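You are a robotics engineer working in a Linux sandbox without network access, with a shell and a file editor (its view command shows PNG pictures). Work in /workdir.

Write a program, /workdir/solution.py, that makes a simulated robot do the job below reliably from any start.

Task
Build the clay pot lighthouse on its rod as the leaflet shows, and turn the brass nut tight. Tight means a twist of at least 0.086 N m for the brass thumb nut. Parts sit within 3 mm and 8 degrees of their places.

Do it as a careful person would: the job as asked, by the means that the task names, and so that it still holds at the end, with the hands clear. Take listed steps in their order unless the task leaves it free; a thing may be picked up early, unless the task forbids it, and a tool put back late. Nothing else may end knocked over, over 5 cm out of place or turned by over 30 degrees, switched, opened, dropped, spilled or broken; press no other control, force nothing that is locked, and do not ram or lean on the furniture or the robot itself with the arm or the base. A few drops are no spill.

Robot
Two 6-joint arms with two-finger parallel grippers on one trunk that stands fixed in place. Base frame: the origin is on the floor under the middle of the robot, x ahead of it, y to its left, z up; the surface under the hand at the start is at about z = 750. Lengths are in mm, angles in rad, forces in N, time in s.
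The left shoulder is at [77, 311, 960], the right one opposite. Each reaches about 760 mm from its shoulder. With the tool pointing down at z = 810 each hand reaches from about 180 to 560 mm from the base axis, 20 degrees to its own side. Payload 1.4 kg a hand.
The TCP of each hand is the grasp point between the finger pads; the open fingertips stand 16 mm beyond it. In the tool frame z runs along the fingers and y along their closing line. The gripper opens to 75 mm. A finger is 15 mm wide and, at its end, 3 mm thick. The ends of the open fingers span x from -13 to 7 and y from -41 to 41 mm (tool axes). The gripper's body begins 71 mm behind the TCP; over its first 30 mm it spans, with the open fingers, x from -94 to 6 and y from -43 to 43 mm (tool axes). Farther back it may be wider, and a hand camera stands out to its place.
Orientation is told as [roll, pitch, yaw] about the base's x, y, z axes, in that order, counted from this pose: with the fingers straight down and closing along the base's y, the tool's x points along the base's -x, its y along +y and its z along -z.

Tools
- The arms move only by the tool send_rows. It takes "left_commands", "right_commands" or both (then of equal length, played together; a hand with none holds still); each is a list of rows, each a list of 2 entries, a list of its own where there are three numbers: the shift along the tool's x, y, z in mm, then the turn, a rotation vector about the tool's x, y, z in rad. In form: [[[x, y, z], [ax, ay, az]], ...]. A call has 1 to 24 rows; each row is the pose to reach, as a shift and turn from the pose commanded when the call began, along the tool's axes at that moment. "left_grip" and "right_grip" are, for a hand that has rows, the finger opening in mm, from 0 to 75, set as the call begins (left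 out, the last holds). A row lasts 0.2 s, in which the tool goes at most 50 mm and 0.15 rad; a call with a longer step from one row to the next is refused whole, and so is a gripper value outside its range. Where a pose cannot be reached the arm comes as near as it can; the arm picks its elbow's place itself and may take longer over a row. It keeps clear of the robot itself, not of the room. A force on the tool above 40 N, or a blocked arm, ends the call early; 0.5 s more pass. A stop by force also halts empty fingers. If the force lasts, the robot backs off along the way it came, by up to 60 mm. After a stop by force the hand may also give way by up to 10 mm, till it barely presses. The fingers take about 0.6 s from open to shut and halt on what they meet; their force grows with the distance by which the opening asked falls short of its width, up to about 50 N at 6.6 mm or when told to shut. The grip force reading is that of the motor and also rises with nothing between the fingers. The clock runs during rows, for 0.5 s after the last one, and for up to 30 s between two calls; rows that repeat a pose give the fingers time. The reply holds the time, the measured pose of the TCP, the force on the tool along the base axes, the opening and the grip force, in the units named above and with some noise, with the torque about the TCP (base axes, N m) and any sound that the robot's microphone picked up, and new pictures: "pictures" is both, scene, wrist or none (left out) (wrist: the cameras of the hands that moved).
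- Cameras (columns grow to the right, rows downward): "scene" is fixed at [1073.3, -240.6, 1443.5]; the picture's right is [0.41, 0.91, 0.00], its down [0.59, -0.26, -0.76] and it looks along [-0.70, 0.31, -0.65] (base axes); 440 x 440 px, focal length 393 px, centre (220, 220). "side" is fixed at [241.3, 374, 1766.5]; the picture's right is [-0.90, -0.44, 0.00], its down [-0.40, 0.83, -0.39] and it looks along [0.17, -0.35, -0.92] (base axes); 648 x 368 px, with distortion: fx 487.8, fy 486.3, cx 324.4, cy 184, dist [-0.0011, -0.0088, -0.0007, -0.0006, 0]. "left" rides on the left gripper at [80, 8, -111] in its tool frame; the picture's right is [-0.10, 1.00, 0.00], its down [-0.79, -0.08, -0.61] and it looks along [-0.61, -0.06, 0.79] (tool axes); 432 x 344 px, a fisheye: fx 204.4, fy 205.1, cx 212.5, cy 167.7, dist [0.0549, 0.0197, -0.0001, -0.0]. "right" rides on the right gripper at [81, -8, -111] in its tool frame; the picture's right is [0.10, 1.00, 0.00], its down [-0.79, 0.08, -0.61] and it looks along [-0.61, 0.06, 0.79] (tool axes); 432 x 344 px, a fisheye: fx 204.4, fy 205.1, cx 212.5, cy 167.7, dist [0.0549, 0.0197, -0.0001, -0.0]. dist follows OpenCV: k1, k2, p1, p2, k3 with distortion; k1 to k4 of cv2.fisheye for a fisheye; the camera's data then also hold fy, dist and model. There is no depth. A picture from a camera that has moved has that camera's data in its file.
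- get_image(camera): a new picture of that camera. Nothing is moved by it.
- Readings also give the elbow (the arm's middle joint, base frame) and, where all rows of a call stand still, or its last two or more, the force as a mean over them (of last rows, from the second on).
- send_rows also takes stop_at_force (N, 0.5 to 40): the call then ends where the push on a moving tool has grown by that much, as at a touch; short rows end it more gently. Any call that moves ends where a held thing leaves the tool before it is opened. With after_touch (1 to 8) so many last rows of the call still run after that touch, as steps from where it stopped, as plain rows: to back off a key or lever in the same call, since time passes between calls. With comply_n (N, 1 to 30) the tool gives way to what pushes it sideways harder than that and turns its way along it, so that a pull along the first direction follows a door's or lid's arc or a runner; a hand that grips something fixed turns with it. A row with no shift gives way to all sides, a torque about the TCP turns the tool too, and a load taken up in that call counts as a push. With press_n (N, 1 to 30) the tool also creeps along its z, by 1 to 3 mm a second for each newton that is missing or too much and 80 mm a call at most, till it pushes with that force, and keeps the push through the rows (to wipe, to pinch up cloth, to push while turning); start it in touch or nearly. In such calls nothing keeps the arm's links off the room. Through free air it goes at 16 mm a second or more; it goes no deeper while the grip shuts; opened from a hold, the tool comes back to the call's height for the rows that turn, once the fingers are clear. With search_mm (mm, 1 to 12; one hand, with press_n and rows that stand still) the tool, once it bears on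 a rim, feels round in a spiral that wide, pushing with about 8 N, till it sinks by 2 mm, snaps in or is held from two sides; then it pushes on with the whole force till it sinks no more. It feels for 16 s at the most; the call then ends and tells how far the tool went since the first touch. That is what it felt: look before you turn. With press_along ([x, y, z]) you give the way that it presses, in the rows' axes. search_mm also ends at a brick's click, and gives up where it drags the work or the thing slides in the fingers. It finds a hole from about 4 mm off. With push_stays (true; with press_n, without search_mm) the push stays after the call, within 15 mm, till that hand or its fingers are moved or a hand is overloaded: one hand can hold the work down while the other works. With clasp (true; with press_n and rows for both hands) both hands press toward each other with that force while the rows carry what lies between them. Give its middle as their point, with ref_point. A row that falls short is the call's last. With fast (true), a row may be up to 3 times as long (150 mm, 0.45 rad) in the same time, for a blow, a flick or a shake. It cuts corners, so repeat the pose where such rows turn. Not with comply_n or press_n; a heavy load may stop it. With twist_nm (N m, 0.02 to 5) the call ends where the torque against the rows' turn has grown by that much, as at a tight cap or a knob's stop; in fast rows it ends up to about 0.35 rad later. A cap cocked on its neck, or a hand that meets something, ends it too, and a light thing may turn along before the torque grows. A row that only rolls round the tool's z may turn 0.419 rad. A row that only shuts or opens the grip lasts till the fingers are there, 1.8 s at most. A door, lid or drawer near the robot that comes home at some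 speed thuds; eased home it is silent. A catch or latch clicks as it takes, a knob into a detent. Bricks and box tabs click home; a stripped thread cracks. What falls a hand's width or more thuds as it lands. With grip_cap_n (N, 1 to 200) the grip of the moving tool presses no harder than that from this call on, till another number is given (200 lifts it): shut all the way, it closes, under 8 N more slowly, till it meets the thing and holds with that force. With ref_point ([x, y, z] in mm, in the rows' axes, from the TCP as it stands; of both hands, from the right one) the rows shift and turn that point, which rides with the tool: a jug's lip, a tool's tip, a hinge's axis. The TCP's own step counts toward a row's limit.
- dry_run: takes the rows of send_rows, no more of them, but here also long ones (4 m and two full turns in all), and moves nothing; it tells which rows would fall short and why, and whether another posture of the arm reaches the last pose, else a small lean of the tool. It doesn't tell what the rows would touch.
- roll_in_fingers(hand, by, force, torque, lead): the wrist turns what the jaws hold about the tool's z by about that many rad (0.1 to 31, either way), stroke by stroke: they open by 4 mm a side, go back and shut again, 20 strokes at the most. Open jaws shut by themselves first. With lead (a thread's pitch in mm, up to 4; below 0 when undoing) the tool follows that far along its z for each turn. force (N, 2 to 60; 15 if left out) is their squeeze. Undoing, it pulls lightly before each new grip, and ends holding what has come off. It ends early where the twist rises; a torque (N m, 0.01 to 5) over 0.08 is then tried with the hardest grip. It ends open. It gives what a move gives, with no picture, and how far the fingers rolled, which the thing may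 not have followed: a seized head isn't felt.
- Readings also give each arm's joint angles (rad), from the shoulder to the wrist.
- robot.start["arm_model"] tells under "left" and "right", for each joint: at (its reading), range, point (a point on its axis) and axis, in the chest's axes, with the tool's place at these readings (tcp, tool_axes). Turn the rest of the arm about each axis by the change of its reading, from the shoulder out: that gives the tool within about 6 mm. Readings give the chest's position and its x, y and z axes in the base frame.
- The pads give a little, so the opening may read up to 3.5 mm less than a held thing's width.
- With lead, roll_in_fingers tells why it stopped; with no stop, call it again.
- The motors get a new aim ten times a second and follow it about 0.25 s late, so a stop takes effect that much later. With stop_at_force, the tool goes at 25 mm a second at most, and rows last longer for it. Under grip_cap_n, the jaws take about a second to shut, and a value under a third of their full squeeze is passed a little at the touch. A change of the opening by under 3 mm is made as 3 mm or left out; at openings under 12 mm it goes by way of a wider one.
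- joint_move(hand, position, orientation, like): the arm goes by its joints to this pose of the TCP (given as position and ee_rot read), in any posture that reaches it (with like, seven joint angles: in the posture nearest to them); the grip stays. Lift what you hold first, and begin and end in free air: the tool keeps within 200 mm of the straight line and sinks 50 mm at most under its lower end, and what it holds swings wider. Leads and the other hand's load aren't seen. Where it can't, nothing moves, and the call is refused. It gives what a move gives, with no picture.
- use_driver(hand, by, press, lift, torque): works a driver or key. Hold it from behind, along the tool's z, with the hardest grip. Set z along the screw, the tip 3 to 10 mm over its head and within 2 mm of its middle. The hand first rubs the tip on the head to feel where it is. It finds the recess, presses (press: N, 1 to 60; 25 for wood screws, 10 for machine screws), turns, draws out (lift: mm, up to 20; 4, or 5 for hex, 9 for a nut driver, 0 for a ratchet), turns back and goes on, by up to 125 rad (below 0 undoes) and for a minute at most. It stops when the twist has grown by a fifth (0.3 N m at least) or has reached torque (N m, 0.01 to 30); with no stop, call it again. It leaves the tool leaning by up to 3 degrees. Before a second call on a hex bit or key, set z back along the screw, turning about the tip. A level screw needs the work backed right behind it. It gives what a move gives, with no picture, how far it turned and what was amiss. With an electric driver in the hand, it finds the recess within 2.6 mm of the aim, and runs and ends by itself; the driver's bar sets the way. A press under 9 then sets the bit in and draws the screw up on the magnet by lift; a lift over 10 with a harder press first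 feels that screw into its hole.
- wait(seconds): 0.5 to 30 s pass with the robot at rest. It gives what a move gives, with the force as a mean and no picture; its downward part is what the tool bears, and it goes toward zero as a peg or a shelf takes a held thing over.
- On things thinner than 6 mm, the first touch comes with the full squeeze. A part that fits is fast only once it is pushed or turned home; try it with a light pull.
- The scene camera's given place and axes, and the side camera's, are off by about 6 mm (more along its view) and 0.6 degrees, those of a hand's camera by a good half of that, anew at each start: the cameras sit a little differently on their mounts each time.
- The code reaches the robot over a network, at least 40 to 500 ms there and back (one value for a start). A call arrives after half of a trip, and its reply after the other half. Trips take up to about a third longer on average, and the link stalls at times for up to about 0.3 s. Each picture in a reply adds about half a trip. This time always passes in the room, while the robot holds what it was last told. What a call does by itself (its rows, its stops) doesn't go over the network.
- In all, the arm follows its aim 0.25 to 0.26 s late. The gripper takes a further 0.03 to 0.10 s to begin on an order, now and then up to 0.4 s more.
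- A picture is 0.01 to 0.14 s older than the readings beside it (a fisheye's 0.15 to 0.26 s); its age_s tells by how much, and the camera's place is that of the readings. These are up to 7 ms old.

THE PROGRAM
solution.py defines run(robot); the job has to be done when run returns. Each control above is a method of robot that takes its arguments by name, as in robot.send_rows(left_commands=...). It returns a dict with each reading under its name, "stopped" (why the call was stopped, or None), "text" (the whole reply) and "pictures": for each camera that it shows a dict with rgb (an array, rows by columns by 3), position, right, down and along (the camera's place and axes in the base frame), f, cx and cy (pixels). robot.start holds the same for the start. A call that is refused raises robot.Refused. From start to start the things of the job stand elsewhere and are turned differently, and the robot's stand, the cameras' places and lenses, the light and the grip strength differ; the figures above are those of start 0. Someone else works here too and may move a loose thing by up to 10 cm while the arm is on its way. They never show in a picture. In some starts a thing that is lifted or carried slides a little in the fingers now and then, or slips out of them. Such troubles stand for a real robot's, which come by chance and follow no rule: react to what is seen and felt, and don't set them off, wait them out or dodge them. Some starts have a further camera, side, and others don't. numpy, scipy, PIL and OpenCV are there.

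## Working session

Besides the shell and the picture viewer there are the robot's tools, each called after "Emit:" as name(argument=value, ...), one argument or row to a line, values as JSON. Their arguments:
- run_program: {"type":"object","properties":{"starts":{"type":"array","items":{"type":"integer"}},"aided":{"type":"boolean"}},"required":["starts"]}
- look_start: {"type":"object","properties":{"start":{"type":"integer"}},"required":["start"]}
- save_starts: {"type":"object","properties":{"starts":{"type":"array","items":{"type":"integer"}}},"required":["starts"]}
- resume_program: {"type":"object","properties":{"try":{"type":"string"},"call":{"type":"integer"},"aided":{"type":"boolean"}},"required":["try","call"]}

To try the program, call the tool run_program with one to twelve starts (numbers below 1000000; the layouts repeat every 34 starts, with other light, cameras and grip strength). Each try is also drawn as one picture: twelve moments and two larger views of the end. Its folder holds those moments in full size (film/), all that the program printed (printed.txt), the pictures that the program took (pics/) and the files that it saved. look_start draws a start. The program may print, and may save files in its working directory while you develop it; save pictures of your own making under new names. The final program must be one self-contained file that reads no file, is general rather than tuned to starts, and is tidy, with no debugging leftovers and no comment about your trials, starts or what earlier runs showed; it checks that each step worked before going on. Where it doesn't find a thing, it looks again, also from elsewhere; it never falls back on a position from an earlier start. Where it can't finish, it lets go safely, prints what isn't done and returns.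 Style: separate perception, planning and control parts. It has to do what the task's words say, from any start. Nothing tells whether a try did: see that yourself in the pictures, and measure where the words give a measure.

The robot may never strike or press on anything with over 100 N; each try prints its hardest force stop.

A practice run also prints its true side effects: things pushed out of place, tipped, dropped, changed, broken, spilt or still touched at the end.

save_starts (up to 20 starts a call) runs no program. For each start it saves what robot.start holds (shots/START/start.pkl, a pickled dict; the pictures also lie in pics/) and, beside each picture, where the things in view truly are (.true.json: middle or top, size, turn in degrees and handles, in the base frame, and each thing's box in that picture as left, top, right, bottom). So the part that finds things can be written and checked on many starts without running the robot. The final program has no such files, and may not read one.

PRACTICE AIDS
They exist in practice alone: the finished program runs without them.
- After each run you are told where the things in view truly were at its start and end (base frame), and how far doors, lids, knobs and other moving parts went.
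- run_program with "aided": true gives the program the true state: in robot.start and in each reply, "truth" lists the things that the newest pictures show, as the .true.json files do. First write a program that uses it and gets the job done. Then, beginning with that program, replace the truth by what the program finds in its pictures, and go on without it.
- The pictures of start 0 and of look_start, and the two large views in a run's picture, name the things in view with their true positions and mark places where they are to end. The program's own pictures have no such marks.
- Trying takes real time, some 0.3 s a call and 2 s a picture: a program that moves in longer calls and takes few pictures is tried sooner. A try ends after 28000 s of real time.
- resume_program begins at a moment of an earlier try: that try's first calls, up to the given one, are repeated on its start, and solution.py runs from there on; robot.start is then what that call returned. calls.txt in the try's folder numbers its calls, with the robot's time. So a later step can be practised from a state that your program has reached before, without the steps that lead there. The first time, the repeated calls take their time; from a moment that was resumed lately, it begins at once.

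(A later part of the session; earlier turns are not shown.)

```bash
cd /workdir && cat src/5_perceive.py
```

```text
DEBUG = []
LOG = lambda *a: None
LEAST_MERIT, SURE_MERIT = 0.45, 0.75
STILL = np.zeros((1, 6))
ROD_SIGHT, ROD_NOISE = 200.0, 0.3      # from this near, a hand's camera tells the rod's place this well


class Perception:
    """Finds the things in pictures and keeps the world up to date."""

    def __init__(self, start):
        self.world = World(start)
        self.board_colours = {}     # as each camera last showed it
        self.misses = dict.fromkeys(SHAPES, 0)      # pictures in a row that should have shown a body
        self.letdowns = {name: [] for name in SHAPES}      # places at which it was not when seen from near by
        self.tumbled = set()

    def view(self, camera, picture):
        return View(camera, picture, self.world, self.board_colours)

    def blockers(self, but=None):
        world = self.world
        return [(shape, world.pose(name)) for name, shape in world.shape.items()
                if name != but and isinstance(shape, Solid)]

    def find_board(self, views):
        """Lay the board's outline over the green that the pictures show at its height."""
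        cell = 8.0
        grid = np.stack(np.meshgrid(np.arange(0, 1000, cell), np.arange(-800, 800, cell), [BOARD_TOP]), -1)[:, :, 0]
        green = np.any([view.sample(view.on_board.astype(np.float32), view.project(grid)) > 0.5 for view in views], 0)
        points, best = grid[green], (0, None)
        for heading in np.arange(-90, 90, 1.5) * DEG:
            local = place(turn(Z, -heading), points)[:, :2]
            edges = np.arange(-1300, 1300, cell)
            counts = np.histogram2d(*local.T, (edges, edges))[0]
            covered = cv2.boxFilter(counts, -1, tuple(int(2 * half / cell) | 1 for half in BOARD_HALF[::-1]),
                                    normalize=False, borderType=cv2.BORDER_CONSTANT)
            if covered.max() > best[0]:
                centre = edges[0] + cell * (np.argwhere(covered > 0.995 * covered.max()).mean(0) + 0.5)
                best = covered.max(), turn(Z, heading) @ shift(*centre, BOARD_TOP)
        if best[0] * cell ** 2 < np.prod(BOARD_HALF):
            return False
        self.world.put("board", best[1], spread((25, 25, 0), (0, 0, 3)), shape=BOARD)
        return True

    def _fit(self, view, name, windows, first_guess=np.zeros(6), least_fit=0.3, outline=None):
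        """Fit a body's edges to the picture, and take the result in if enough of them are there."""
        world, shape, blockers = self.world, self.world.shape[name], self.blockers(name)

        def measure(pose, eye, window):
            edges = outline or view.outline(shape, pose, blockers, eye)
            if len(edges[0]) < 8:
                return np.zeros((6, 6)), np.zeros(6), 0.0
            return view.measure(shape, edges, pose, eye, window)

        fit, state, cov = world.update(name, view.camera, first_guess, measure, windows)
        if fit >= least_fit:
            world.state, world.cov = state, cov
            view.pose = world.pose(view.camera)
        return fit

    def fit_fingers(self, hand, pictures):
        """Learn where a hand's camera sits from its open fingers, which stay sharp in the mean picture."""
        view = self.view(hand, {**pictures[-1], "rgb": np.mean([picture["rgb"] for picture in pictures], 0)})
        return self._fit(view, hand + " fingers", (12, 9, 7, 5, 3, 2, 2), least_fit=0.6,
                         outline=OPEN_FINGERS.outline(None, 3.0))

    def revisit(self, view):
        """Put the world back to the readings at which the picture was taken."""
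        if view.hand:
            self.world.set_reading(view.hand, view.readings[view.hand])
        view.pose = self.world.pose(view.camera)

    def fit_board(self, view):
        world = self.world
        pose = world.pose("board")
        outline = view.outline(BOARD, pose)
        if len(outline[0]) < 20:
            return 0.0
        change = view.edge_lines(outline, pose)[1]
        doubt = np.sqrt(np.einsum("nij,jk,nik->n", change, world.doubt("board", view.camera), change).max())
        windows = [w for w in (48, 32, 22, 15, 10, 7, 5, 3) if w < 2.5 * doubt] + [3, 2, 2]
        return self._fit(view, "board", windows, least_fit=0.4)

    def fit_body(self, view, name):
        """Look for a body near where it is expected; None if the picture cannot show it."""
        world, shape = self.world, self.world.shape[name]
        pose, doubt = world.pose(name), world.doubt(name, view.camera)
        pixel, change = view.linearise(place(pose, shape.middle), pose)
        if not np.all(np.abs(pixel[0] - np.array(view.free.shape[::-1]) / 2) < view.free.shape[::-1]):
            return None
        scatter = change[0] @ doubt @ change[0].T
        deviations, axes = np.linalg.eigh(scatter + 0.1 * np.eye(2))
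        counts = np.clip(np.ceil(3.5 * np.sqrt(deviations)), 1, 24).astype(int)
        steps = np.array(list(itertools.product(*(np.linspace(-3.5, 3.5, 2 * n + 1) for n in counts))))
        nudges = (steps * np.sqrt(deviations)) @ axes.T @ np.linalg.solve(scatter + 0.1 * np.eye(2), change[0] @ doubt)
        (edges, own, around), share, count = view.rate(shape, COLOURS[name], pose, nudges, self.blockers(name))
        large = count >= 30      # then the edges alone can tell, whatever shade does to the colours
        if share < 0.2 and not large:
            return None
        best = np.argmax(edges + 0.5 * (own - around) - 0.01 * np.sum(steps ** 2, 1))
        swing = np.sqrt(np.trace(doubt[3:, 3:])) * shape.extent / view.pixel_size(shape, pose)
        windows = [w for w in (8, 6, 4) if w < 2 * swing] + [3, 2, 2]
        least = 0.4 if own[best] > 0.3 else 0.58
        found = (large or own[best] > 0.3) and self._fit(view, name, windows, nudges[best], least) >= least
        if DEBUG: DEBUG.append((name, view.camera, share, edges[best], own[best], around[best], found))
        return found if found or share > 0.7 else None

    def fit_rod(self, view):
        """Take in where the rod shows from near by, also if the base has been shoved aside."""
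        world, pose, blockers = self.world, self.world.pose(BASE), self.blockers(BASE)
        near = length(place(pose, ROD_TOP * UP)[0] - view.pose[:3, 3]) < ROD_SIGHT
        found = near and (view.seek_rod(pose, blockers, 4) or view.seek_rod(pose, blockers, 30))
        if found:
            point, across, offset = found
            LOG("rod", round(offset, 1))
            row = np.r_[across, np.cross(point - pose[:3, 3], across)]
            told = np.outer(row, row) / ROD_NOISE ** 2, row * offset / ROD_NOISE ** 2, 1.0
            world.loosen(BASE, max(abs(offset) - 2, 0) * spread((1, 1, 0), 0))
            _, world.state, world.cov = world.update(BASE, view.camera, np.zeros(6), lambda *_: told, [None])
            view.pose = world.pose(view.camera)

    def track(self, view, first=()):
        """Take in all that a picture shows; gives the names of the bodies seen."""
        world, seen = self.world, set()
        self.fit_board(view)
        bodies = [name for name in COLOURS if name in world.shape and (world.parent[name] != BASE or name in first)]
        for name in sorted(bodies, key=lambda name: name not in first):
            if name == BASE:
                self.fit_rod(view)
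            found = self.fit_body(view, name)
            if found is not None:
                self.misses[name] = 0 if found else self.misses[name] + 1
            if found:
                seen.add(name)
        return seen

    def ground(self, point):
        """The height of the top under a point, and the way out over the board's nearest edge."""
        board = self.world.pose("board")
        local = place(inverse(board), point)[0, :2]
        beyond = np.abs(local) - BOARD_HALF
        side = beyond.argmax()
        return TABLE_TOP if beyond[side] > 0 else BOARD_TOP, abs(beyond[side]), np.sign(local[side]) * board[:3, side]

    def spots(self, name, shape, views, count):
        """Places on and round the board where the views agree on a patch of the body's colour."""
        cell, reach, board = 3.0, BOARD_HALF + 130, self.world.pose("board")
        flat = np.dstack(np.meshgrid(np.arange(-reach[0], reach[0], cell), np.arange(-reach[1], reach[1], cell)))
        off_board = np.clip(np.max(np.abs(flat) - BOARD_HALF, -1) / shape.radius, 0, 1)
        heights = min(shape.height / 2 - 2, shape.radius) - (BOARD_TOP - TABLE_TOP) * off_board
        grid = place(board, np.dstack([flat, heights]))
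        votes, weights = np.zeros(grid.shape[:2]), np.zeros(grid.shape[:2])
        for view in views:
            eye = view.pose[:3, 3]
            pixels, distance = view.project(grid), length(grid - eye)
            weight = (view.sample(view.free, pixels, cv2.INTER_NEAREST) > distance) * view.picture["f"] / distance
            vote = view.sample(view.likeness(COLOURS[name][:1]), pixels)
            # A colour that is common beside the board tells little there.
            behind = eye + (grid - eye) * (eye[2] - BOARD_TOP) / (eye[2] - grid[..., 2:])
            beside = np.any(np.abs(place(inverse(board), behind)[..., :2]) > BOARD_HALF - 2, -1)
            if np.any(beside & (weight > 0)):
                vote[beside] *= (1 - vote[beside & (weight > 0)].mean()) ** 2
            votes, weights = votes + weight * vote, weights + weight
        votes /= weights + 0.15
        inner, outer = (cv2.GaussianBlur(votes, (0, 0), k * shape.radius / cell) for k in (0.4, 1.3))
        patch, spots = (inner - 0.9 * outer) * (grid[..., 0] > PLATFORM_FRONT + 5), []
        for other in self.world.shape.keys() & COLOURS.keys() - {name}:
            if self.world.parent[other] is None:
                patch[SHAPES[other].distance(place(inverse(self.world.pose(other)), grid)) < 3] = 0
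        for _ in range(count):
            best = np.unravel_index(patch.argmax(), patch.shape)
            if patch[best] < 0.06:
                break
            spots.append(grid[best])
            patch[length(grid - grid[best]) < shape.radius + 12] = 0
        return spots

    def outlines(self, name, shape, views, count):
        """Places beside the board where the views agree on the upright body's outline, as the cloth may share its colour."""
        blockers, tile, found = self.blockers(name), 40, []
        steps = np.arange(1.5 - tile / 2, tile / 2, 3.0)
        nudges = np.array([(x, y, 0, 0, 0, 0) for x in steps for y in steps])
        for local in itertools.product(*(np.arange(-reach, reach + 1, tile) for reach in BOARD_HALF + 110)):
            pose = shift(*place(self.world.pose("board"), np.r_[local, 0])[0, :2], TABLE_TOP)
            beside = np.any(np.abs(local) > BOARD_HALF) and pose[0, 3] > PLATFORM_FRONT
            nearest = beside and self._best_views(shape, pose, views, blockers)[:5]
            if nearest:
                merits = self._merit(name, shape, pose, nearest, blockers, nudges)
                found.append((merits.max(), place(nudged(pose, nudges[merits.argmax()]), shape.middle)[0]))
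        return [spot for _, spot in sorted(found, key=lambda entry: -entry[0])[:count]]

    def attitudes(self, name, shape, spot):
        """Poses in which a body could rest at a spot, each with its freedom and how unusual it is."""
        top, to_edge, outward = self.ground(spot)
        at_edge = to_edge < 1.3 * shape.extent and name != BASE
        reversible = name in REVERSIBLE
        leans = [lean for lean in shape.resting_leans() if name != BASE and 0 < lean < (2 if reversible else 4)]
        options = [(0.0, 0.0, top, 0.0)]
        rare = 0.04 if top < BOARD_TOP or name in self.tumbled else 0.15
        for lean in leans:
            headings = np.arange(0, 180 if reversible else 360, 22.5) if lean < 3.1 else [0]
            overturned = (lean > 2.1) * (0.12 if name in self.tumbled else 0.25)
            options += [(lean, heading * DEG, top, rare + overturned) for heading in headings]
        if at_edge:
            heading = np.arctan2(outward[1], outward[0])
            options.append((0.0, 0.0, BOARD_TOP + TABLE_TOP - top, 0.02))
            options += [(lean * DEG, heading, TABLE_TOP, 0.03) for lean in (13, 22, 33, 45, 65)]
        for lean, heading, top, unusual in options:
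            axis = turn(Z, heading)[:3, :3] @ (np.sin(lean), 0, np.cos(lean))
            pose = pose_along(axis, (*spot[:2], top + shape.depth(lean))) @ shift(*-shape.middle)
            lying = 0.1 < lean < 3.1
            if at_edge and lean > 0:
                freedom = spread(4, (9, 9, 9))
            else:
                freedom = spread((5, 5, 3 if lying else 0.4), (1, 1, 12) if lying else 0.2)
            yield pose, freedom, unusual

    def _merit(self, name, shape, pose, views, blockers, nudges=None):
        """How well a pose, or each nudge of it, explains the views, of which some may be blocked."""
        merits, weights = [], []
        for view in views:
            (edges, own, around), share, count = view.rate(shape, COLOURS[name], pose, STILL if nudges is None else nudges, blockers)
            if nudges is None and share > 0:
                edges = (edges + view.measure(shape, view.outline(shape, pose, blockers), pose, view.pose, 2)[2]) / 2
            merits.append(edges * np.minimum(own / 0.6 + np.clip(count / 100 - 0.3, 0, 0.8), 1) + 0.5 * (own - around))
            weights.append(share / view.pixel_size(shape, pose) * (0.4 + max(merits[-1].max(), 0)))
        return np.dot(weights, merits) / (sum(weights) + 0.02)

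    def _settle_pose(self, shape, guess, freedom, views, blockers):
        """Fit one pose to the edges of several views whose cameras are known."""
        pose, prior = guess, np.diag(1 / np.square(freedom + 1e-6))
        for window in (4, 3, 2, 2):
            information, pull = prior.copy(), -prior @ difference(pose, guess)
            for view in views:
                outline = view.outline(shape, pose, blockers)
                if len(outline[0]) >= 8:
                    more, harder, _ = view.measure(shape, outline, pose, view.pose, window, play=0.6)
                    information, pull = information + more, pull + harder
            pose = nudged(pose, np.linalg.solve(information, pull))
        return pose

    def _sunk(self, shape, pose):
        """How deep a body at this pose would reach into the board or the table."""
        rims = place(pose, shape.rims)
        in_board = -BOARD_SLAB.distance(place(inverse(self.world.pose("board")), rims))
        return np.maximum(in_board, TABLE_TOP - rims[:, 2]).max()

    @staticmethod
    def _best_views(shape, pose, views, blockers):
        """The views that would show a body at this pose, those that show it largest first."""
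        worth = [view.skin(shape, pose, blockers)[1] / view.pixel_size(shape, pose) for view in views]
        return [views[k] for k in np.argsort(worth)[::-1] if worth[k] > 0]

    def examine(self, name, attitudes, views):
        """The merit, pose and freedom of the best of these ways for a body to be; the first is the usual one."""
        shape, blockers, usual = SHAPES[name], self.blockers(name), attitudes[0][0]
        views = self._best_views(shape, usual, views, blockers)[:6]
        if not views:
            return 0.0, usual, RESTING_SPREAD
        steps = np.arange(-1, 1.001, 1 / round(2 + 0.3 * shape.radius)) * (5 + 0.7 * shape.radius)
        nudges = np.array([(x, y, 0, 0, 0, 0) for x in steps for y in steps])
        tried = []
        for pose, freedom, unusual in attitudes:
            merits = self._merit(name, shape, pose, views, blockers, nudges)
            tried.append((merits.max() - unusual, nudged(pose, nudges[merits.argmax()]), freedom, unusual))
            if tried[0][0] > 1.1 or len(tried) > 1 and max(entry[0] for entry in tried) < 0.15:
                break
        results = []
        for _, guess, freedom, unusual in sorted(tried[1:], key=lambda entry: -entry[0])[:3] + tried[:1]:
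            pose = self._settle_pose(shape, guess, freedom, views, blockers)
            unusual += 0.04 * max(self._sunk(shape, pose) - 2.5, 0)
            results.append((self._merit(name, shape, pose, views, blockers)[0] - unusual, pose, freedom))
        return max(results, key=lambda entry: entry[0])

    def _offers(self, name, views):
        """The merit, pose and freedom of each place at which a body might be."""
        shape, part, offers = SHAPES[name], self.world.due(), []
        is_due = name != BASE and part and part.name == name
        if is_due and name in self.tumbled:
            base = self.world.pose(BASE)
            offers.append(self.examine(name, [(base @ shift(z=part.seat), spread((1.5, 1.5, 3), 2), 0.05)], views))
            if part.bore or part is NUT:       # these may rest on the rod's tip
                offers.append(self.examine(name, [(base @ shift(z=ROD_TOP - part.bore), spread(5, 10), 0.1)], views))
        for propose in [self.spots] + [self.outlines] * bool(is_due):
            for spot in propose(name, shape, views, 6):
                merit, pose, freedom = self.examine(name, list(self.attitudes(name, shape, spot)), views)
                letdowns = sum(length(place(pose, shape.middle)[0] - at) < 30 for at in self.letdowns[name])
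                offers.append((merit - 0.12 * letdowns, pose, freedom))
                if offers[-1][0] > 1.0:
                    break
            if any(offer[0] > SURE_MERIT for offer in offers):
                break
        return offers

    def search(self, names, views, least=LEAST_MERIT):
        """Find bodies on or near the board; a known one moves only to a sure place. Gives the names found."""
        world, found = self.world, set()
        known = {name: world.shape.pop(name) for name in names if name in world.shape}
        offers = [(name, *offer) for name in names for offer in self._offers(name, views)]
        if DEBUG: DEBUG.append(offers)
        LOG("offers", [(name[:9], [round(offer[1], 2) for offer in offers if offer[0] == name]) for name in names])
        for name, merit, pose, freedom in sorted(offers, key=lambda offer: -offer[1]):
            middle = place(pose, SHAPES[name].middle)
            taken = any(SHAPES[other].distance(place(inverse(world.pose(other)), middle)) < 4 for other in found)
            if name not in found and not taken and merit > (SURE_MERIT if name in known else least):
                self._accept(name, pose, freedom)
                found.add(name)
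        world.shape.update(known)
        self.misses.update(dict.fromkeys(names, 0))
        return found

    def _accept(self, name, pose, freedom):
        part, parent = self.world.due(), None
        if part and part.name == name:
            miss = (inverse(self.world.pose(BASE)) @ pose)[:3, 3] - (0, 0, part.seat + 2)
            parent = BASE if length(miss) < 7 else None
        self.world.put(name, pose, np.minimum(freedom, spread(2.5, 6)), parent, STAND if name == BASE else SHAPES[name])
        self.misses[name] = 0

    def lose(self, name):
        """Note that a part is not where it was thought to be, and may have fallen over."""
        self.world.forget(name)
        self.tumbled.add(name)

    def astray(self):
        """The loose bodies that are missing, or that the pictures keep failing to show."""
        return [name for name in SHAPES
                if name not in self.world.shape or self.world.parent[name] is None and self.misses[name] >= 3]

    def confirm(self, name, near_view, other_views):
        """Check from near by that a part is there, and how it stands or lies."""
        world, shape = self.world, SHAPES[name]
        pose = world.pose(name)
        middle = place(pose, shape.middle)[0]
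        attitudes = list(self.attitudes(name, shape, middle))
        if pose[2, 2] < 0.99 or middle[2] > BOARD_TOP + 60:
            attitudes.insert(1, (pose, spread(3, 6), 0.05))
        merit, best, freedom = self.examine(name, attitudes, [near_view] + other_views)
        blockers = self.blockers(name)
        in_sight = near_view.skin(shape, best, blockers)[1] > 0.4
        near_merit = self._merit(name, shape, best, [near_view], blockers)[0] if in_sight else merit
        LOG(f"confirm {name} merit {merit:.2f} near {near_merit:.2f} axis {best[:3, 2].round(2)} was {pose[:3, 2].round(2)} off {(place(best, shape.middle)[0] - middle).round(1)}")
        if min(merit, near_merit) < LEAST_MERIT:
            self.letdowns[name].append(middle)
            return False
        same_way = best[:3, 2] @ pose[:3, 2]
        if (abs(same_way) if name in REVERSIBLE else same_way) < np.cos(7 * DEG) or self.misses[name] or length(place(best, shape.middle)[0] - middle) > 5:
            self._accept(name, best, freedom)
            self.fit_body(near_view, name)
        return True

    def learn_arm(self, views):
        """Learn an arm's errors from the board; one view alone can mislead, so each has a turn at being the first."""
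        world, outcomes = self.world, []
        hand, now, state, cov = views[0].hand, dict(world.reading), world.state, world.cov
        for first in range(len(views)):
            world.state, world.cov, world.reading, total = state.copy(), cov.copy(), dict(now), 0.0
            for view in views[first:] + views[:first]:
                self.revisit(view)
                total += self.fit_board(view)
            world.set_reading(hand, now[hand])
            outcomes.append((total, world.state, world.cov))
        LOG("learn", hand, [round(outcome[0], 2) for outcome in outcomes])
        _, world.state, world.cov = max(outcomes, key=lambda outcome: outcome[0])

    def calibrate(self, views):
        """Take in the board and the bodies of earlier pictures."""
        now = dict(self.world.reading)
        self.world.cov *= 2      # the same pictures may have been taken in before
        for view in views:
            self.revisit(view)
            self.track(view)
        for hand in HANDS:
            self.world.set_reading(hand, now[hand])
```

```bash
cd /workdir && cat src/6_plan.py
```

```text
# =============================================================================
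# Planning
# =============================================================================

HOVER = 55.0           # the hand looks at a part from this far before it takes it
LIFT = 45.0
TRAVEL_MARGIN = 24.0
ARMS_APART = 45.0      # the robot stops an arm that comes nearer to the other
BODY_APART = 4.0       # or whose hand, as the motors read it, comes nearer to its own body
FLIP = turn(X, np.pi)
NUT_HOLD = shift(-3.5, 0, 14) @ attitude(0, 42 * DEG)


class Space:
    """All that one arm has to keep clear of, with its fingers at one opening."""

    def __init__(self, world, hand, opening, ignore=(), other_joints=None, floor=None, fingers=True, tight=False):
        self.world, self.hand, self.floor = world, hand, floor
        balls = np.vstack(on_fingers(FINGER_BALLS, opening)) if fingers else np.zeros((0, 4))
        self.tips = np.flatnonzero(balls[:, 2] >= 0)
        board = world.pose("board")
        self.to_board = inverse(board)
        self.things = [(box, inverse(board @ shift(x=20 * tight) @ pose)) for box, pose in SURROUNDINGS]
        self.things += [(PLATFORM, np.eye(4))] + [(ARM_FOOT, inverse(ARM_FEET[side])) for side in HANDS]
        self.rims = np.vstack([*on_fingers(FINGER_RIM, opening), PALM_RIM])
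        for name in world.shape.keys() & SHAPES.keys() - set(ignore):
            shape, pose = SHAPES[name], world.pose(name)
            if world.parent[name] == hand:
                balls = np.vstack([balls, np.r_[place(inverse(world.pose(hand)) @ pose, shape.middle)[0], shape.extent]])
            else:
                self.things += [(shape, inverse(pose))] + [(ROD, inverse(pose))] * (name == BASE)
        self.balls, self.other = balls, None
        if other_joints is not None:
            frames = world.links(OTHER[hand], np.reshape(other_joints, (-1, 6)))
            centres, radii = arm_balls(frames)
            paw = place(frames[-1], np.array([(-8, 0, -5), (-20, 30, -38), (-20, -30, -38)], float))
            self.other = (np.concatenate([centres, paw], 1).reshape(-1, 3),
                          np.tile(np.r_[radii, 42, 32, 32], len(paw)) + ARMS_APART)

    def gaps(self, joints):
        """The distance to each obstacle (last axis); the fingertips may come 9 mm nearer to the ground."""
        frames = self.world.links(self.hand, joints)
        centres, radii = arm_balls(frames)
        points = np.concatenate([place(frames[-1], self.balls[:, :3]), centres[..., 4:, :]], -2)
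        radii = np.r_[self.balls[:, 3], radii[4:]]
        ground = np.minimum(points[..., 2] - (self.floor or TABLE_TOP), BOARD_SLAB.distance(place(self.to_board, points)))
        ground[..., self.tips] += 9
        gaps = [ground] + [shape.distance(place(to_thing, points)) for shape, to_thing in self.things]
        if self.other is not None:
            centres, others = self.other
            squares = np.sum(points ** 2, -1)[..., None] + np.sum(centres ** 2, 1) - 2 * points @ centres.T
            gaps.append(np.min(np.sqrt(np.abs(squares)) - others, -1))
        return np.stack([np.min(gap - radii, -1) for gap in gaps] + [self._gap_to_body(joints)], -1)

    def _gap_to_body(self, joints):
        """How much nearer to its own body the robot would let the hand come."""
        tool = link_frames(SHOULDER[self.hand], joints)[-1]
        camera = (tool @ CAMERA_CENTRE)[..., :3]
        to_camera = np.minimum(PLATFORM.distance(camera), ARM_FOOT.distance(camera - ARM_FEET[self.hand][:3, 3]))
        return np.minimum(PLATFORM.distance(place(tool, self.rims)).min(-1), to_camera - CAMERA_RADIUS) - BODY_APART

    def clearance(self, joints):
        return self.gaps(joints).min(-1)

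    def cost(self, tools, wanted=14.0, least=3.0):
        """For sequences of tool poses (last axis but two): inf if unfit, else a cost for tight spots."""
        joints = self.world.solve(self.hand, tools)
        room = joint_room(joints).min(-1)
        cost = np.where(room > 0.04, np.square(np.maximum(0.3 - room, 0) / 0.12), np.inf)
        fit = np.isfinite(cost)
        if fit.any():
            gap = self.clearance(joints[fit]).min(-1)
            cost[fit] += np.where(gap > least, np.square(np.maximum(wanted - gap, 0) / 4), np.inf)
        return cost

    def route(self, start, goal):
        """Joint waypoints from start to goal: the shortest clear way over a set of spare poses."""
        ends = self.world.links(self.hand, np.array([start, goal]))[-1]
        at_ends = self.gaps(np.array([start, goal])) - 1

        def is_clear(joints):
            """Near an end, the way may pass about as close to a thing as that end does."""
            from_ends = length(self.world.links(self.hand, joints)[-1][..., None, :3, 3] - ends[:, :3, 3])
            needed = np.minimum(np.min(at_ends + 0.2 * from_ends[..., None] - 2 * (from_ends[..., None] > 1), -2), TRAVEL_MARGIN)
            return np.all(self.gaps(joints) >= needed, -1)

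        spare = [shift(z=up) @ end @ shift(z=-back) for end in ends for up in (0, 50, 120, 200) for back in (0, 50, 110)]
        spare += [shift(x, y * SIDE[self.hand], z) @ attitude(heading * SIDE[self.hand] * DEG, 42 * DEG)
                  for x, y, z, heading in itertools.product((340, 430, 510), (-40, 90, 220, 350, 480), (900, 1000, 1080), (-40, 10))]
        spare = self.world.solve(self.hand, np.array(spare))
        spare = spare[joint_room(spare) > 0.06]
        nodes = np.vstack([start, goal, spare[is_clear(spare)]])
        spans = length((nodes[:, None] - nodes) * (450, 400, 330, 200, 170, 110))
        graph, checked = spans + 40, set()
        for _ in range(400):
            before = dijkstra(graph, indices=0, return_predecessors=True)[1]
            if before[1] < 0:
                break
            way = [1]
            while way[0] != 0:
                way.insert(0, before[way[0]])
            for a, b in set(zip(way, way[1:])) - checked:
                if not is_clear(np.linspace(nodes[a], nodes[b], int(spans[a, b] / 12) + 3)).all():
                    graph[a, b] = graph[b, a] = 0
                    break
                checked.add((a, b))
            else:
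                return nodes[way]
        return None


@dataclass
class Grasp:
    part: Part
    hand: str
    pose: np.ndarray       # the part's; one with like ends may be taken as standing on its other end
    hold: np.ndarray       # the tool's pose in the part's frame
    width: float           # of the part between the fingers
    opening: float         # of the fingers on their way down
    cost: float
    set_down: np.ndarray = None    # where the part is to be left, if it is not built in at once

    @property
    def tool(self):
        return self.pose @ self.hold

    def on(self, pose):
        """The same grasp on the part at a newly seen pose."""
        if self.part.reversible and pose[:3, 2] @ self.pose[:3, 2] < 0:
            pose = pose @ turned_over(self.part)
        return replace(self, pose=spun_like(pose, self.pose))


def turned_over(part):
    return shift(z=part.shape.height) @ FLIP


def open_width(width, tight=False):
    return min(width + (17 if tight else 28), FULL_OPENING)


def is_endwise(hold):
    """Whether the fingers close along the part's axis."""
    return abs(hold[2, 1]) > 0.7


def squared_up(part, held):
    """The pose in the hand into which the closing fingers bring a part."""
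    axis = held[:3, 2] * ((0, 1, 0) if is_endwise(inverse(held)) else (1, 0, 1))
    return pose_along(axis, place(held, part.shape.middle)[0] * (1, 0, 1)) @ shift(*-part.shape.middle)


def hover_over(tool):
    """The pose from which the hand comes down on a grasp."""
    pose = tool.copy()
    pose[..., :3, 3] += HOVER * unit((0, 0, 1.6) - tool[..., :3, 2])
    return pose


def backed_off(tool, distance=60.0):
    """The pose to which the open hand draws back from the rod."""
    pose = tool.copy()
    pose[..., :3, 3] += (0, 0, 14) - distance * unit(tool[..., :3, 2] * (1, 1, 0))
    return pose


def rod_heights(part):
    """Heights of the part's foot over the board: clear over the rod, just before it enters, and home."""
    return ROD_TOP + 20 + part.shape.extent - part.shape.height / 2, ROD_TOP + 5 - part.bore, part.seat


class Planner:
    """Chooses grasps, ways and places to look from."""

    HEADINGS = np.arange(-180, 180, 7.5) * DEG

    def __init__(self, world):
        self.world = world
        self.failed = []      # grasps that have not worked; others are tried first

    def on_rod(self, height, spin, hold):
        """The tool's pose when the part that it holds is on the rod's axis."""
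        return shift(*self.world.pose(BASE)[:2, 3], BOARD_TOP + height) @ turn(Z, spin) @ hold

    def hold_of(self, hand, part):
        """The tool's pose in the held part's frame, turned so that the hand heads along its x."""
        hold = inverse(self.world.pose(part.name)) @ self.world.pose(hand)
        return turn(Z, np.pi / 2 - np.arctan2(hold[1, 1], hold[0, 1])) @ hold

    def lowest_on_rod(self, hand, part, spin):
        """The least height of a held part's foot at which the hand clears the rod, and the tool's pose there."""
        heights = part.seat + np.arange(1.5, 30, 2)
        tools = np.array([self.on_rod(height, spin, self.hold_of(hand, part)) for height in heights])
        space = Space(self.world, hand, part.width, ignore=[part.name], fingers=False)
        clear = np.isfinite(space.cost(tools[:, None], least=0.5))
        # The fingers stay over wider parts below, in which they might catch as they open.
        for below in self.world.parts_on(BASE):
            if below.shape.profile[-1, 0] > part.width / 2:
                clear &= place(tools, FINGER_CORNERS)[..., 2].min(-1) > BOARD_TOP + below.seat + below.shape.height + 7
        lowest = clear.argmax() if clear.any() else -1
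        return heights[lowest], tools[lowest]

    def mount_poses(self, part, spin, hold, short=0.0):
        """The tool's poses over the rod, on its way down to so far short of the seat, and drawn back."""
        top, entry, seat = rod_heights(part)
        end = max(min(seat + short, entry - 17), seat)
        poses = [self.on_rod(height, spin, hold) for height in (top, entry, (entry + end) / 2, end)]
        return np.stack(poses + [backed_off(poses[-1])], -3)

    def mount_spin(self, hand, part, hold):
        """The best turn about the rod for a held part, how far short of its seat it is let go, and the cost."""
        space = Space(self.world, hand, part.width, ignore=[part.name], fingers=False)
        for short in (0, 8, 16, 26):
            poses = self.mount_poses(part, self.HEADINGS, hold, short)
            cost = space.cost(poses, wanted=8, least=1.5) + short / 4
            if np.isfinite(cost.min()):
                break
        # The other hand's camera judges best what this one's cannot if the two look across each other.
        ahead = unit(poses[:, 0, :2, 2])
        from_other = unit(self.world.pose(BASE)[:2, 3] - SHOULDER[OTHER[hand]][:2, 3])
        cost += 3 * np.square(np.maximum(ahead @ from_other, 0))
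        if part is NUT:
            for ahead in (3, 6, 9):
                cost += 3 * np.isinf(np.roll(cost, ahead))
        return self.HEADINGS[cost.argmin()], short, cost.min()

    @staticmethod
    def _holds(part):
        """Widths at which a part can be held, each with holds and their costs; the spin about its axis is left open."""
        backs = (0, 4, 8, 11)

        def across(leans, grip):
            for lean, back in itertools.product(leans, backs):
                cosine, sine = np.cos(lean * DEG), np.sin(lean * DEG)
                height = grip + max(16 - back, 0) * max(cosine, 0) + 6.5 * abs(sine)
                cost = min(((lean - part.lean) / 9) ** 2, 4 + abs(lean - part.lean) / 15) + ((back - part.back) / 6) ** 2
                yield shift(z=height) @ attitude(0, lean * DEG) @ shift(z=-back), cost

        yield part.width, list(across(np.r_[-20:28:8, 28:76:4, 80:112:8], part.grip))
        yield 2 * part.shape.radius - 1, list(across(np.r_[112:176:8], part.reversible * (part.shape.height / 2 - 6)))
        if part.reversible:
            endwise = shift(*part.shape.middle) @ turn(X, np.pi / 2)
            yield part.shape.height, [(endwise @ shift(z=-back), 8 + (back / 6) ** 2) for back in backs]

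    def _grasp_costs(self, hand, tools, space, tight):
        stages = np.stack([tools, hover_over(tools), shift(z=LIFT) @ tools], 1)
        wrist = np.nan_to_num(self.world.solve(hand, tools)[:, 4:])
        cost = space.cost(stages, least=4 if tight else 8) + 8 * tight
        eyes = (stages[:, 1] @ self.world.anchor[hand + " camera"])[:, :3, 3]
        cost += 15 * (PLATFORM.distance(np.linspace(eyes, tools[:, :3, 3], 10)).min(0) < 8)      # it blocks the view
        for failed in self.failed:
            apart = length((tools - failed.tool)[:, :3].swapaxes(1, 2)) @ (0, 60, 120, 1)
            cost += 15 * np.exp(-np.square(apart / 50)) * (failed.hand == hand)
        return cost + np.square(tools[:, 2, 1] / 0.25) + 0.5 * np.sum(wrist ** 2, 1)

    def grasps(self, part, pose, tight=False):
        """For each hand and way to hold the part, the best grasp of it at this pose; cheapest first."""
        poses, found = [pose, pose @ turned_over(part)][:1 + part.reversible], []
        for (width, ways), hand, taken in itertools.product(self._holds(part), HANDS, poses):
            holds, own_cost = map(np.array, zip(*ways))
            spun, opening = turn(Z, self.HEADINGS) @ holds[:, None], open_width(width, tight)
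            tools = taken @ spun
            from_above = (tools[..., 2, 2] < -0.3) & (np.abs(tools[..., 2, 1]) < 0.5)
            if from_above.any():
                space = Space(self.world, hand, opening, ignore=[part.name], tight=tight)
                cost = np.full(from_above.shape, np.inf)
                cost[from_above] = self._grasp_costs(hand, tools[from_above], space, tight)
                found += [Grasp(part, hand, taken, spun[k, row.argmin()], width, opening, row.min() + own_cost[k])
                          for k, row in enumerate(cost) if np.isfinite(row.min())]
        if not tight and min((grasp.cost for grasp in found), default=np.inf) > 8:
            found += self.grasps(part, pose, tight=True)
        return sorted(found, key=lambda grasp: grasp.cost)

    def direct(self, part, pose):
        """The best grasp with which the part can go straight onto the rod."""
        best = None
        for grasp in self.grasps(part, pose):
            if best and grasp.cost > best.cost:
                break
            grasp.cost += np.inf if is_endwise(grasp.hold) else self.mount_spin(grasp.hand, part, grasp.hold)[2]
            if grasp.cost < (best.cost if best else np.inf):
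                best = grasp
        return best

    def free_spots(self, part):
        """Clear places on the board, those that are handy for both arms first."""
        world = self.world
        local = [(x, y, 0) for x in np.arange(-120, 121, 30) for y in np.arange(-300, 301, 30)]
        spots = place(world.pose("board"), np.array(local, float))
        gaps = np.full(len(spots), 110.0)
        for name in world.shape.keys() & SHAPES.keys() - {part.name}:
            if world.parent[name] is None:
                gaps = np.minimum(gaps, SHAPES[name].distance(place(inverse(world.pose(name)), spots)))
        reach = np.max([length(spots[:, :2] - SHOULDER[hand][:2, 3]) for hand in HANDS], 0)
        order = np.argsort(np.maximum(reach, 480) + 3 * np.maximum(370 - spots[:, 0], 0) - 1.5 * gaps)
        return [spots[k] for k in order if gaps[k] > part.shape.extent + 30]

    def set_downs(self, grasp, spot):
        """Poses in which a held part can be left at a spot, each with its cost; upright ones first."""
        shape = grasp.part.shape
        space = Space(self.world, grasp.hand, grasp.opening, ignore=[grasp.part.name])
        for lean in [lean for lean in shape.resting_leans() if lean < 2.1]:
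            for heading in (np.arange(-180, 180, 30) * DEG if lean > 0 else [0]):
                poses = (shift(*spot[:2], BOARD_TOP + shape.depth(lean)) @ turn(Z, heading) @ turn(Y, lean)
                         @ turn(Z, self.HEADINGS) @ shift(*-shape.middle))
                tools = poses @ grasp.hold
                cost = space.cost(np.stack([tools, hover_over(tools), shift(z=LIFT) @ tools], 1), least=7)
                cost += np.square(tools[:, 2, 1] / 0.25)
                if np.isfinite(cost.min()):
                    yield poses[cost.argmin()], cost.min()

    def landing(self, part, pose, hand):
        """The poses of the tool and of its part that leave the part as planned, however it sits in the fingers."""
        held = self.world.pose(part.name)
        pose = spun_like(pose, held)
        return pose @ inverse(held) @ self.world.pose(hand), pose

    def put_aside(self, grasp):
        """The grasp with a free place at which to leave its part; None if there is none."""
        for spot in self.free_spots(grasp.part)[::2]:
            for pose, _ in self.set_downs(grasp, spot):
                return replace(grasp, set_down=pose)
        return None

    def fetch(self, part):
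        """A grasp that builds the part in, or else one that moves it to where that can be done."""
        pose = self.world.pose(part.name)
        best = self.direct(part, pose)
        if best and best.cost < 14:
            return best
        grasps = self.grasps(part, pose)
        grasps = [grasp for grasp in grasps if not best or grasp.cost + 10 < best.cost]
        firsts = [grasp for hand in HANDS for grasp in [grasp for grasp in grasps if grasp.hand == hand][:2]]
        for spot, first in itertools.product(self.free_spots(part)[:24:3], firsts):
            for put, cost in sorted(self.set_downs(first, spot), key=lambda entry: entry[1])[:4]:
                second = self.direct(part, put)
                if second and first.cost + cost + second.cost + 6 < (best.cost if best else np.inf):
                    best = replace(first, cost=first.cost + cost + second.cost + 6, set_down=put)
                    if cost + second.cost < 8:
                        return best
        return best or next(filter(None, map(self.put_aside, firsts)), None)

    def make_way(self, part):
        """A grasp that takes a close neighbour of the part away."""
        world = self.world
        gaps = {other: length(world.middle(other) - world.middle(part)) - other.shape.extent - part.shape.extent
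                for other in world.parts_on(None) if other is not part}
        for other in sorted(gaps, key=gaps.get):
            if gaps[other] < 90:
                for grasp in filter(None, map(self.put_aside, self.grasps(other, world.pose(other.name))[:3])):
                    return grasp
        return None

    def survey_targets(self, reach):
        """Places all over the board, for each hand the nearest ones from one side to the other."""
        local = [(x * reach, y * reach, 0) for y in (-250, 0, 250) for x in (-95, 105)]
        places, targets = place(self.world.pose("board"), np.array(local, float)), {}
        for hand in HANDS:
            nearest = places[np.argsort(length(places - SHOULDER[hand][:3, 3]))[:5]]
            bearings = np.arctan2(nearest[:, 1] - SHOULDER[hand][1, 3], nearest[:, 0])
            targets[hand] = nearest[np.argsort(SIDE[hand] * bearings)]
        return targets

    def viewpoints(self, hand, target, aside, distances, heights):
        """Tool poses whose camera sees the target about so far aside of the way that the fingers point."""
        heading, distance, height = np.array(list(itertools.product(self.HEADINGS[::2], distances, heights))).T
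        sight = np.arctan2(distance, height)
        lean = np.clip(sight - aside, 16 * DEG, 56 * DEG)
        tools = attitude(heading, lean)
        eyes = target + np.c_[-distance * np.cos(heading), -distance * np.sin(heading), height]
        tools[:, :3, 3] = eyes - tools[:, :3, :3] @ self.world.anchor[hand + " camera"][:3, 3]
        return tools, np.hypot(distance, height) + 400 * np.abs(sight - aside - lean)

    def look_at(self, hand, target, floor, roll=0.0):
        """Poses from which to look down at a place, the nearest first."""
        tools, distance = self.viewpoints(hand, target, 14 * DEG, np.arange(60, 620, 40), np.arange(140, 440, 35))
        tools = tools @ turn(Z, roll)
        space = Space(self.world, hand, FULL_OPENING, floor=floor)
        cost = space.cost(tools[:, None], wanted=40, least=30) + distance / 25
        return tools[np.argsort(cost)[:np.isfinite(cost).sum()]]

    def observe_from(self, hand, busy):
        """Poses from which to watch the rod's tip while the other hand works at the busy poses."""
        world, tip = self.world, place(self.world.pose(BASE), np.array([0, 0, ROD_TOP]))[0]
        tools, distance = self.viewpoints(hand, tip, 32 * DEG, np.arange(230, 560, 40), (40, 90, 140))
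        space = Space(world, hand, FULL_OPENING, other_joints=world.solve(OTHER[hand], busy))
        across = np.abs(unit(tools[:, :2, 2]) @ unit(busy[0, :2, 1]))
        cost = space.cost(tools[:, None], wanted=32, least=16) + distance / np.maximum(across, 0.2) ** 2 / 60
        return tools[np.argsort(cost)[:np.isfinite(cost).sum()]]

    def rest_poses(self, hand, busy=None):
        """Poses on the arm's own side, out of the other hand's way."""
        tools = np.array([shift(x, y * SIDE[hand], 1060) @ attitude(heading * SIDE[hand] * DEG, 30 * DEG)
                          for x, y, heading in ((360, 380, -10), (330, 470, 10), (250, 560, 40))])
        others = None if busy is None else self.world.solve(OTHER[hand], busy)
        cost = Space(self.world, hand, FULL_OPENING, other_joints=others).cost(tools[:, None], wanted=40)
        return tools[np.argsort(cost, kind="stable")[:np.isfinite(cost).sum()]]

    def _nut_sweep(self, hand):
        """The widest span of turns about the rod, from its left end to its right, that the hand can make."""
        space = Space(self.world, hand, NUT.width, ignore=[NUT.name], fingers=False)
        tools = np.stack([self.on_rod(height, self.HEADINGS, NUT_HOLD) for height in (NUT.seat - 4, ROD_TOP + 16)], 1)
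        joints = self.world.solve(hand, tools)
        fit = (space.cost(tools, least=12) < 3) & np.all(np.abs(np.nan_to_num(joints[..., 4])) < 1.15, 1)
        runs = [list(group) for good, group in itertools.groupby(range(len(fit)), lambda k: fit[k]) if good]
        if not runs:
            return 0.0, 0.0
        widest = self.HEADINGS[max(runs, key=len)]
        middle, half = widest.mean(), min(np.ptp(widest) / 2, 65 * DEG)
        return middle + half, middle - half

    def nut_station(self):
        """The hand that turns the nut best, and the ends of its stroke."""
        base = self.world.pose(BASE)[:2, 3]
        stations = [(hand, *self._nut_sweep(hand)) for hand in HANDS]
        return max(stations, key=lambda station: station[1] - station[2] - 1e-3 * length(base - SHOULDER[station[0]][:2, 3]))
```

```bash
cd /workdir && cat src/7_arms.py; cat dev/tail.py; cat dev/mk.sh; cat dev/lib.py; cat dev/ed.py
```

```text
# =============================================================================
# Control
# =============================================================================

class Trouble(Exception):
    """A step did not work out."""


class Missing(Trouble):
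    """A thing is not to be found from anywhere."""


class Arms:
    """Moves the arms by rows and passes their readings on to the world."""

    def __init__(self, robot, world):
        self.robot, self.world, self.reply = robot, world, robot.start
        self.aim = dict(world.reading)

    @property
    def fell_short(self):
        return "out of reach" in self.reply["text"]

    def _note(self, reply):
        self.reply = reply
        for hand in HANDS:
            self.world.set_reading(hand, read_pose(reply, hand))
            self.world.opening[hand] = reply[hand + "_gripper_width"]

    def send(self, hand, aims, opening=None, squeeze=None):
        """Play poses, given as the motors read them, one to a row."""
        options = {key: value for key, value in ((hand + "_grip", opening), ("grip_cap_n", squeeze)) if value is not None}
        for first in range(0, len(aims), 24):
            chunk = aims[first:first + 24]
            rows = [to_vector(inverse(self.aim[hand]) @ aim).reshape(2, 3).tolist() for aim in chunk]
            try:
                self._note(self.robot.send_rows(**{hand + "_commands": rows}, **options))
            except self.robot.Refused as refusal:
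                raise Trouble(f"a move was refused: {refusal}") from refusal
            self.aim[hand], options = chunk[-1], {}
            if self.reply["stopped"]:
                self.aim = dict(self.world.reading)
                raise Trouble(f"the {hand} arm stopped: {self.reply['stopped']}")
            if self.fell_short:
                LOG("short", [l for l in self.reply["text"].split("\n") if "reach" in l])
                self.aim[hand] = self.world.reading[hand]
                if length(difference(chunk[-1], self.aim[hand])[:3]) > 12:
                    raise Trouble(f"the {hand} arm fell short")

    def grip(self, hand, opening, squeeze=None):
        """Set the fingers; a part that shifts as they close may stop the call, which does no harm."""
        for _ in range(2):
            try:
                return self.send(hand, [self.aim[hand]], opening, squeeze)
            except Trouble:
                if "left the tool" not in str(self.reply["stopped"]):
                    raise

    def glide(self, hand, waypoints, pace=38.0, opening=None, squeeze=None, wait=False):
        """Follow joint waypoints at so many mm a row, leading each joint by its friction."""
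        start = self.world.joints(hand)
        corners = np.vstack([start, waypoints])
        if np.isnan(corners).any():
            raise Trouble(f"a pose is out of the {hand} arm's reach")
        way = np.vstack([np.linspace(a, b, 24, endpoint=False) for a, b in zip(corners, corners[1:])] + [corners[-1]])
        tools = link_frames(SHOULDER[hand], way)[-1]
        turns = Rotation.from_matrix(tools[1:, :3, :3] @ np.swapaxes(tools[:-1, :3, :3], 1, 2)).magnitude()
        clock = np.cumsum(np.r_[0, np.maximum(length(np.diff(tools[:, :3, 3], axis=0)) / pace, turns / 0.122) + 1e-9])
        strides = np.minimum(0.4 * np.arange(np.ceil(clock[-1] + 0.8), 0, -1), 1)
        times = np.cumsum(strides) / strides.sum() * clock[-1]
        joints = np.stack([np.interp(times, clock, column) for column in way.T], 1)
        lead = np.nan_to_num(joints_for(SHOULDER[hand], self.aim[hand]) - start)
        aims = [self.aim[hand]] * wait
        for before, now in zip(np.vstack([start, joints]), joints):
            lead = np.clip(lead + now - before, -FRICTION_LAG, FRICTION_LAG)
            aims += self._steps(aims[-1] if aims else self.aim[hand], link_frames(SHOULDER[hand], now + lead)[-1])
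        self.send(hand, aims, opening, squeeze)

    @staticmethod
    def _steps(last, aim):
        """As many rows as it takes to get from one aim to the next."""
        step = difference(aim, last)
        count = int(max(length(step[:3]) / 49, length(step[3:]) / 0.148)) + 1
        return [nudged(last, step * (k + 1) / count) for k in range(count)]

    def joints_at(self, hand, tools):
        """The joints for true tool poses near the present one, where its wobble still holds."""
        world = self.world
        here, wobble = world.pose(hand), world.state[world.slots[hand + " wobble"]]
        return world.solve(hand, np.array([
            nudged(tool, -wobble * np.exp(-travel(difference(tool, here)) / WOBBLE_RANGE)) for tool in tools]))

    def line(self, hand, *tools, **options):
        """Move straight from pose to pose."""
        poses = [self.world.pose(hand)]
        for tool in tools:
            last, step = poses[-1], difference(tool, poses[-1])
            count = int(travel(step) / 20) + 1
            poses += [nudged(last, step * (k + 1) / count) for k in range(count)]
        self.glide(hand, self.joints_at(hand, poses[1:]), **options)

    def settle(self, hand, error, across, along):
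        """Shift the aim till the error, a function that gives mm, is small across and along the vertical."""
        for _ in range(6):
            miss = error()
            blocked = travel(difference(self.aim[hand], self.world.reading[hand])) > 18
            if blocked or length(miss[:2]) <= across and abs(miss[2]) <= along:
                break
            self.send(hand, [shift(*0.7 * np.clip(miss, -8, 8)) @ self.aim[hand]])
            if self.fell_short:
                break

    def pressing(self, hand, tool, force):
        """The aim at which the soft joints hold the tool at its pose while it presses straight down."""
        joints = self.joints_at(hand, [tool])[0]
        if np.isnan(joints).any():
            raise Trouble(f"a pose is out of the {hand} arm's reach")
        torques = -force * jacobian(link_frames(SHOULDER[hand], joints))[2] / 1000
        return link_frames(SHOULDER[hand], joints + torques / STIFFNESS)[-1]

    def press_through(self, hand, tools, forces):
        aims = [self.aim[hand]]
        for tool, force in zip(tools, forces):
            aims += self._steps(aims[-1], self.pressing(hand, tool, force))
        self.send(hand, aims[1:])


_run = run
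NO_SIDE = lambda start: int(abs(start['left_position'][0]) * 10) % 2 == 0
def run(robot):
    import pickle, time, traceback, sys, copy
    global LOG
    if NO_SIDE(robot.start): robot.start['pictures'].pop('side', None); print('side camera left out')
    log = [('start', {}, robot.start)]; out = open('trace.txt', 'w'); t0 = time.time(); state = {'t': 0}; snaps = []
    class Spy:
        Refused = robot.Refused; start = robot.start
        def __getattr__(s, name):
            def call(**k):
                r = getattr(robot, name)(**k); log.append((name, k, r)); state['t'] = r.get('time', state['t'])
                for p in r.get('pictures', {}).values(): p['call'] = len(log) - 1
                return r
            return call
    def LOG(*a): print('%d/%.0f' % (len(log) - 1, state['t']), *a, file=out, flush=True)
    track = Perception.track
    def spy_track(self, view, *a, **k):
        seen = track(self, view, *a, **k); w = self.world
        snaps.append((view.picture.get('call'), set(seen), copy.deepcopy(dict(slots=w.slots, state=w.state, anchor=w.anchor, parent=w.parent, reading=w.reading, opening=w.opening, names=list(w.shape), tones=self.board_colours))))
        return seen
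    Perception.track = spy_track
    np.set_printoptions(suppress=True, linewidth=200)
    try: _run(Spy())
    except Exception: LOG(traceback.format_exc()); print('CRASH', traceback.format_exc()[-400:])
    finally:
        LOG('real', round(time.time() - t0), 'cpu', round(time.process_time()))
        for _, _, r in log[1:]:
            for p in r.get('pictures', {}).values(): p['rgb'] = cv2.imencode('.png', p['rgb'])[1]
        pickle.dump(log, open('log.pkl', 'wb')); pickle.dump(snaps, open('snaps.pkl', 'wb'))
#!/bin/sh
cd /workdir; (echo "import os; os.environ['OMP_NUM_THREADS']=os.environ['OPENBLAS_NUM_THREADS']='1'"; cat src/*.py "$@" dev/tail.py) > solution.py; python3 -m py_compile solution.py
import sys,glob,pickle,time,os; os.environ['OMP_NUM_THREADS']='1'; os.environ['OPENBLAS_NUM_THREADS']='1'
sys.path.insert(0,'/workdir'); sys.path.insert(0,'/workdir/dev')
src=''.join(open(f).read() for f in sorted(glob.glob('/workdir/src/*.py'))); open('/tmp/sol_%d.py'%os.getpid(),'w').write(src)
exec(compile(src,'/tmp/sol_%d.py'%os.getpid(),'exec'))
from lib0 import load
from mont import montage
np.set_printoptions(precision=2,suppress=True,linewidth=200)
def draw(per,v,names=None,z=1):
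    im=cv2.resize(v.picture['rgb'],None,fx=z,fy=z,interpolation=cv2.INTER_CUBIC); w=per.world
    for n,sh in w.shape.items():
        if 'fingers' in n or names and n not in names: continue
        p=w.pose(n); o=v.outline(sh,p,per.blockers(n))
        if len(o[0]):
            for u in v.project(place(p,o[0])):
                u=((u+.5)*z).astype(int); im[u[1],u[0]]=(255,0,255)
    return im
def survey_log(d):
    L=pickle.load(open(d+'/log.pkl','rb')); st=L[0][2]; per=Perception(st); w=per.world; T={}
    for l in L:
        for t in l[2].get('truth',[]): T[t['name']]=t
    V=[per.view(c,p) for c,p in st['pictures'].items()]; V.sort(key=lambda v:v.hand is not None)
    per.find_board([v for v in V if not v.hand])
    ff=[per.fit_fingers(h,[l[2]['pictures'][h] for l in L if h in l[2].get('pictures',{})]) for h in HANDS]
    for l in L[1:]:
        if 'left_position' in l[2]:
            for h in HANDS: w.set_reading(h,read_pose(l[2],h))
        V+=[per.view(c,p) for c,p in l[2].get('pictures',{}).items()]
    return per,V,T,ff
def truth_pose(t,sh): return shift(*t['centre'][:2],t['foot_top_z'][0])
def report(w,T,names=None):
    t=T['green project board']; b=w.pose('board'); Bt=shift(*t['centre'][:2],759)@turn(Z,(t['yaw']+90)*DEG); out=[]
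    if 'lighthouse base' in T and BASE in w.shape: pass
    for n in names or COLOURS:
        t=T.get('lighthouse base' if n==BASE else n)
        if n not in w.shape: out.append(n+' MISSING'); continue
        if not t: continue
        p=Bt@inverse(b)@w.pose(n); e=place(p,w.shape[n].middle)[0]-t['centre']; tl=np.degrees(np.arccos(np.clip(p[2,2],-1,1)))
        if length(e)>3 or abs(tl-t['tilt'])>3 or t['tilt']: out.append(f"{n} e{e.round()} tilt {tl:.0f}/{t['tilt']}")
    return out
def load_log(d):
    L=pickle.load(open(d+'/log.pkl','rb'))
    for _,_,r in L:
        for p in r.get('pictures',{}).values():
            if p['rgb'].ndim<3: p['rgb']=cv2.imdecode(p['rgb'],cv2.IMREAD_COLOR)
    return L
def snaps(d,keep=lambda call,seen,s:True):
    """yield (call, seen, perception, view) as the run had them"""
    L=load_log(d); per=Perception(L[0][2]); w=per.world; last={}
    for call,seen,s in pickle.load(open(d+'/snaps.pkl','rb')):
        if call: last[call]=(seen,s)
    for call,(seen,s) in sorted(last.items()):
        if not keep(call,seen,s): continue
        w.slots,w.state,w.anchor,w.parent,w.reading,w.opening=[s[k] for k in('slots','state','anchor','parent','reading','opening')]
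        w.cov=np.zeros((len(w.state),)*2); per.board_colours={k:v for k,v in s['tones'].items() if 'camera' in k}
        w.shape={n:(STAND if n==BASE else BOARD if n=='board' else SHAPES.get(n,OPEN_FINGERS)) for n in s['names']}
        (cam,pic),=L[call][2]['pictures'].items()
        yield call,seen,per,per.view(cam,pic)
def crops(per,views,name,c=None,R=None,n=8,px=160):
    w=per.world; c=place(w.pose(name),SHAPES[name].middle)[0] if c is None else np.array(c,float); ims=[]; R=R or 2.2*SHAPES[name].extent
    for v in sorted(views,key=lambda v:v.pixel_size(SHAPES[name],shift(*c))):
        per.revisit(v)
        if not v.shows(c[None])[0]: continue
        u=v.project(c[None])[0]; k=px/2/(R/v.pixel_size(SHAPES[name],shift(*c)))
        im=cv2.warpAffine(v.picture['rgb'],np.float32([[k,0,px/2-k*u[0]],[0,k,px/2-k*u[1]]]),(px,px),flags=cv2.INTER_CUBIC)
        if name in w.shape:
            p=w.pose(name); sh=w.shape[name]; pts=sh.outline(place(inverse(p),v.pose[:3,3])[0],R/25)[0]
            for q in ((v.project(place(p,pts))-u)*k+px/2).astype(int):
                if 0<=min(q) and max(q)<px: im[q[1],q[0]]=(255,0,255)
        ims.append(im)
    return np.hstack((ims+[np.zeros((px,px,3),np.uint8)]*n)[:n])
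import glob
def sub(old,new,cnt=1):
    hits=[f for f in sorted(glob.glob('/workdir/src/*.py')) if old in open(f).read()]
    n=sum(open(f).read().count(old) for f in hits)
    assert n==cnt or (cnt==0 and n>0),(n,old)
    for f in hits:
        s=open(f).read().replace(old,new); open(f,'w').write(s)
def setfn(name,new,cls=None):
    """replace a whole def (method or function) by name"""
    import re
    for f in sorted(glob.glob('/workdir/src/*.py')):
        s=open(f).read(); ind=len(new)-len(new.lstrip(' '))
        ms=[m for m in re.finditer(r'^ {%d}def %s\('%(ind,name),s,re.M)]
        if cls: ms=[m for m in ms if re.findall(r'^class (\w+)',s[:m.start()],re.M)[-1:]==[cls]]
        if not ms: continue
        assert len(ms)==1,name
        a=ms[0].start(); e=re.search(r'\n+(?= {0,%d}[^ \n)])'%ind,s[a+1:])
        b=a+1+e.start() if e else len(s.rstrip('\n'))
        open(f,'w').write(s[:a]+new.rstrip('\n')+s[b:]); return
    raise KeyError(name)
```

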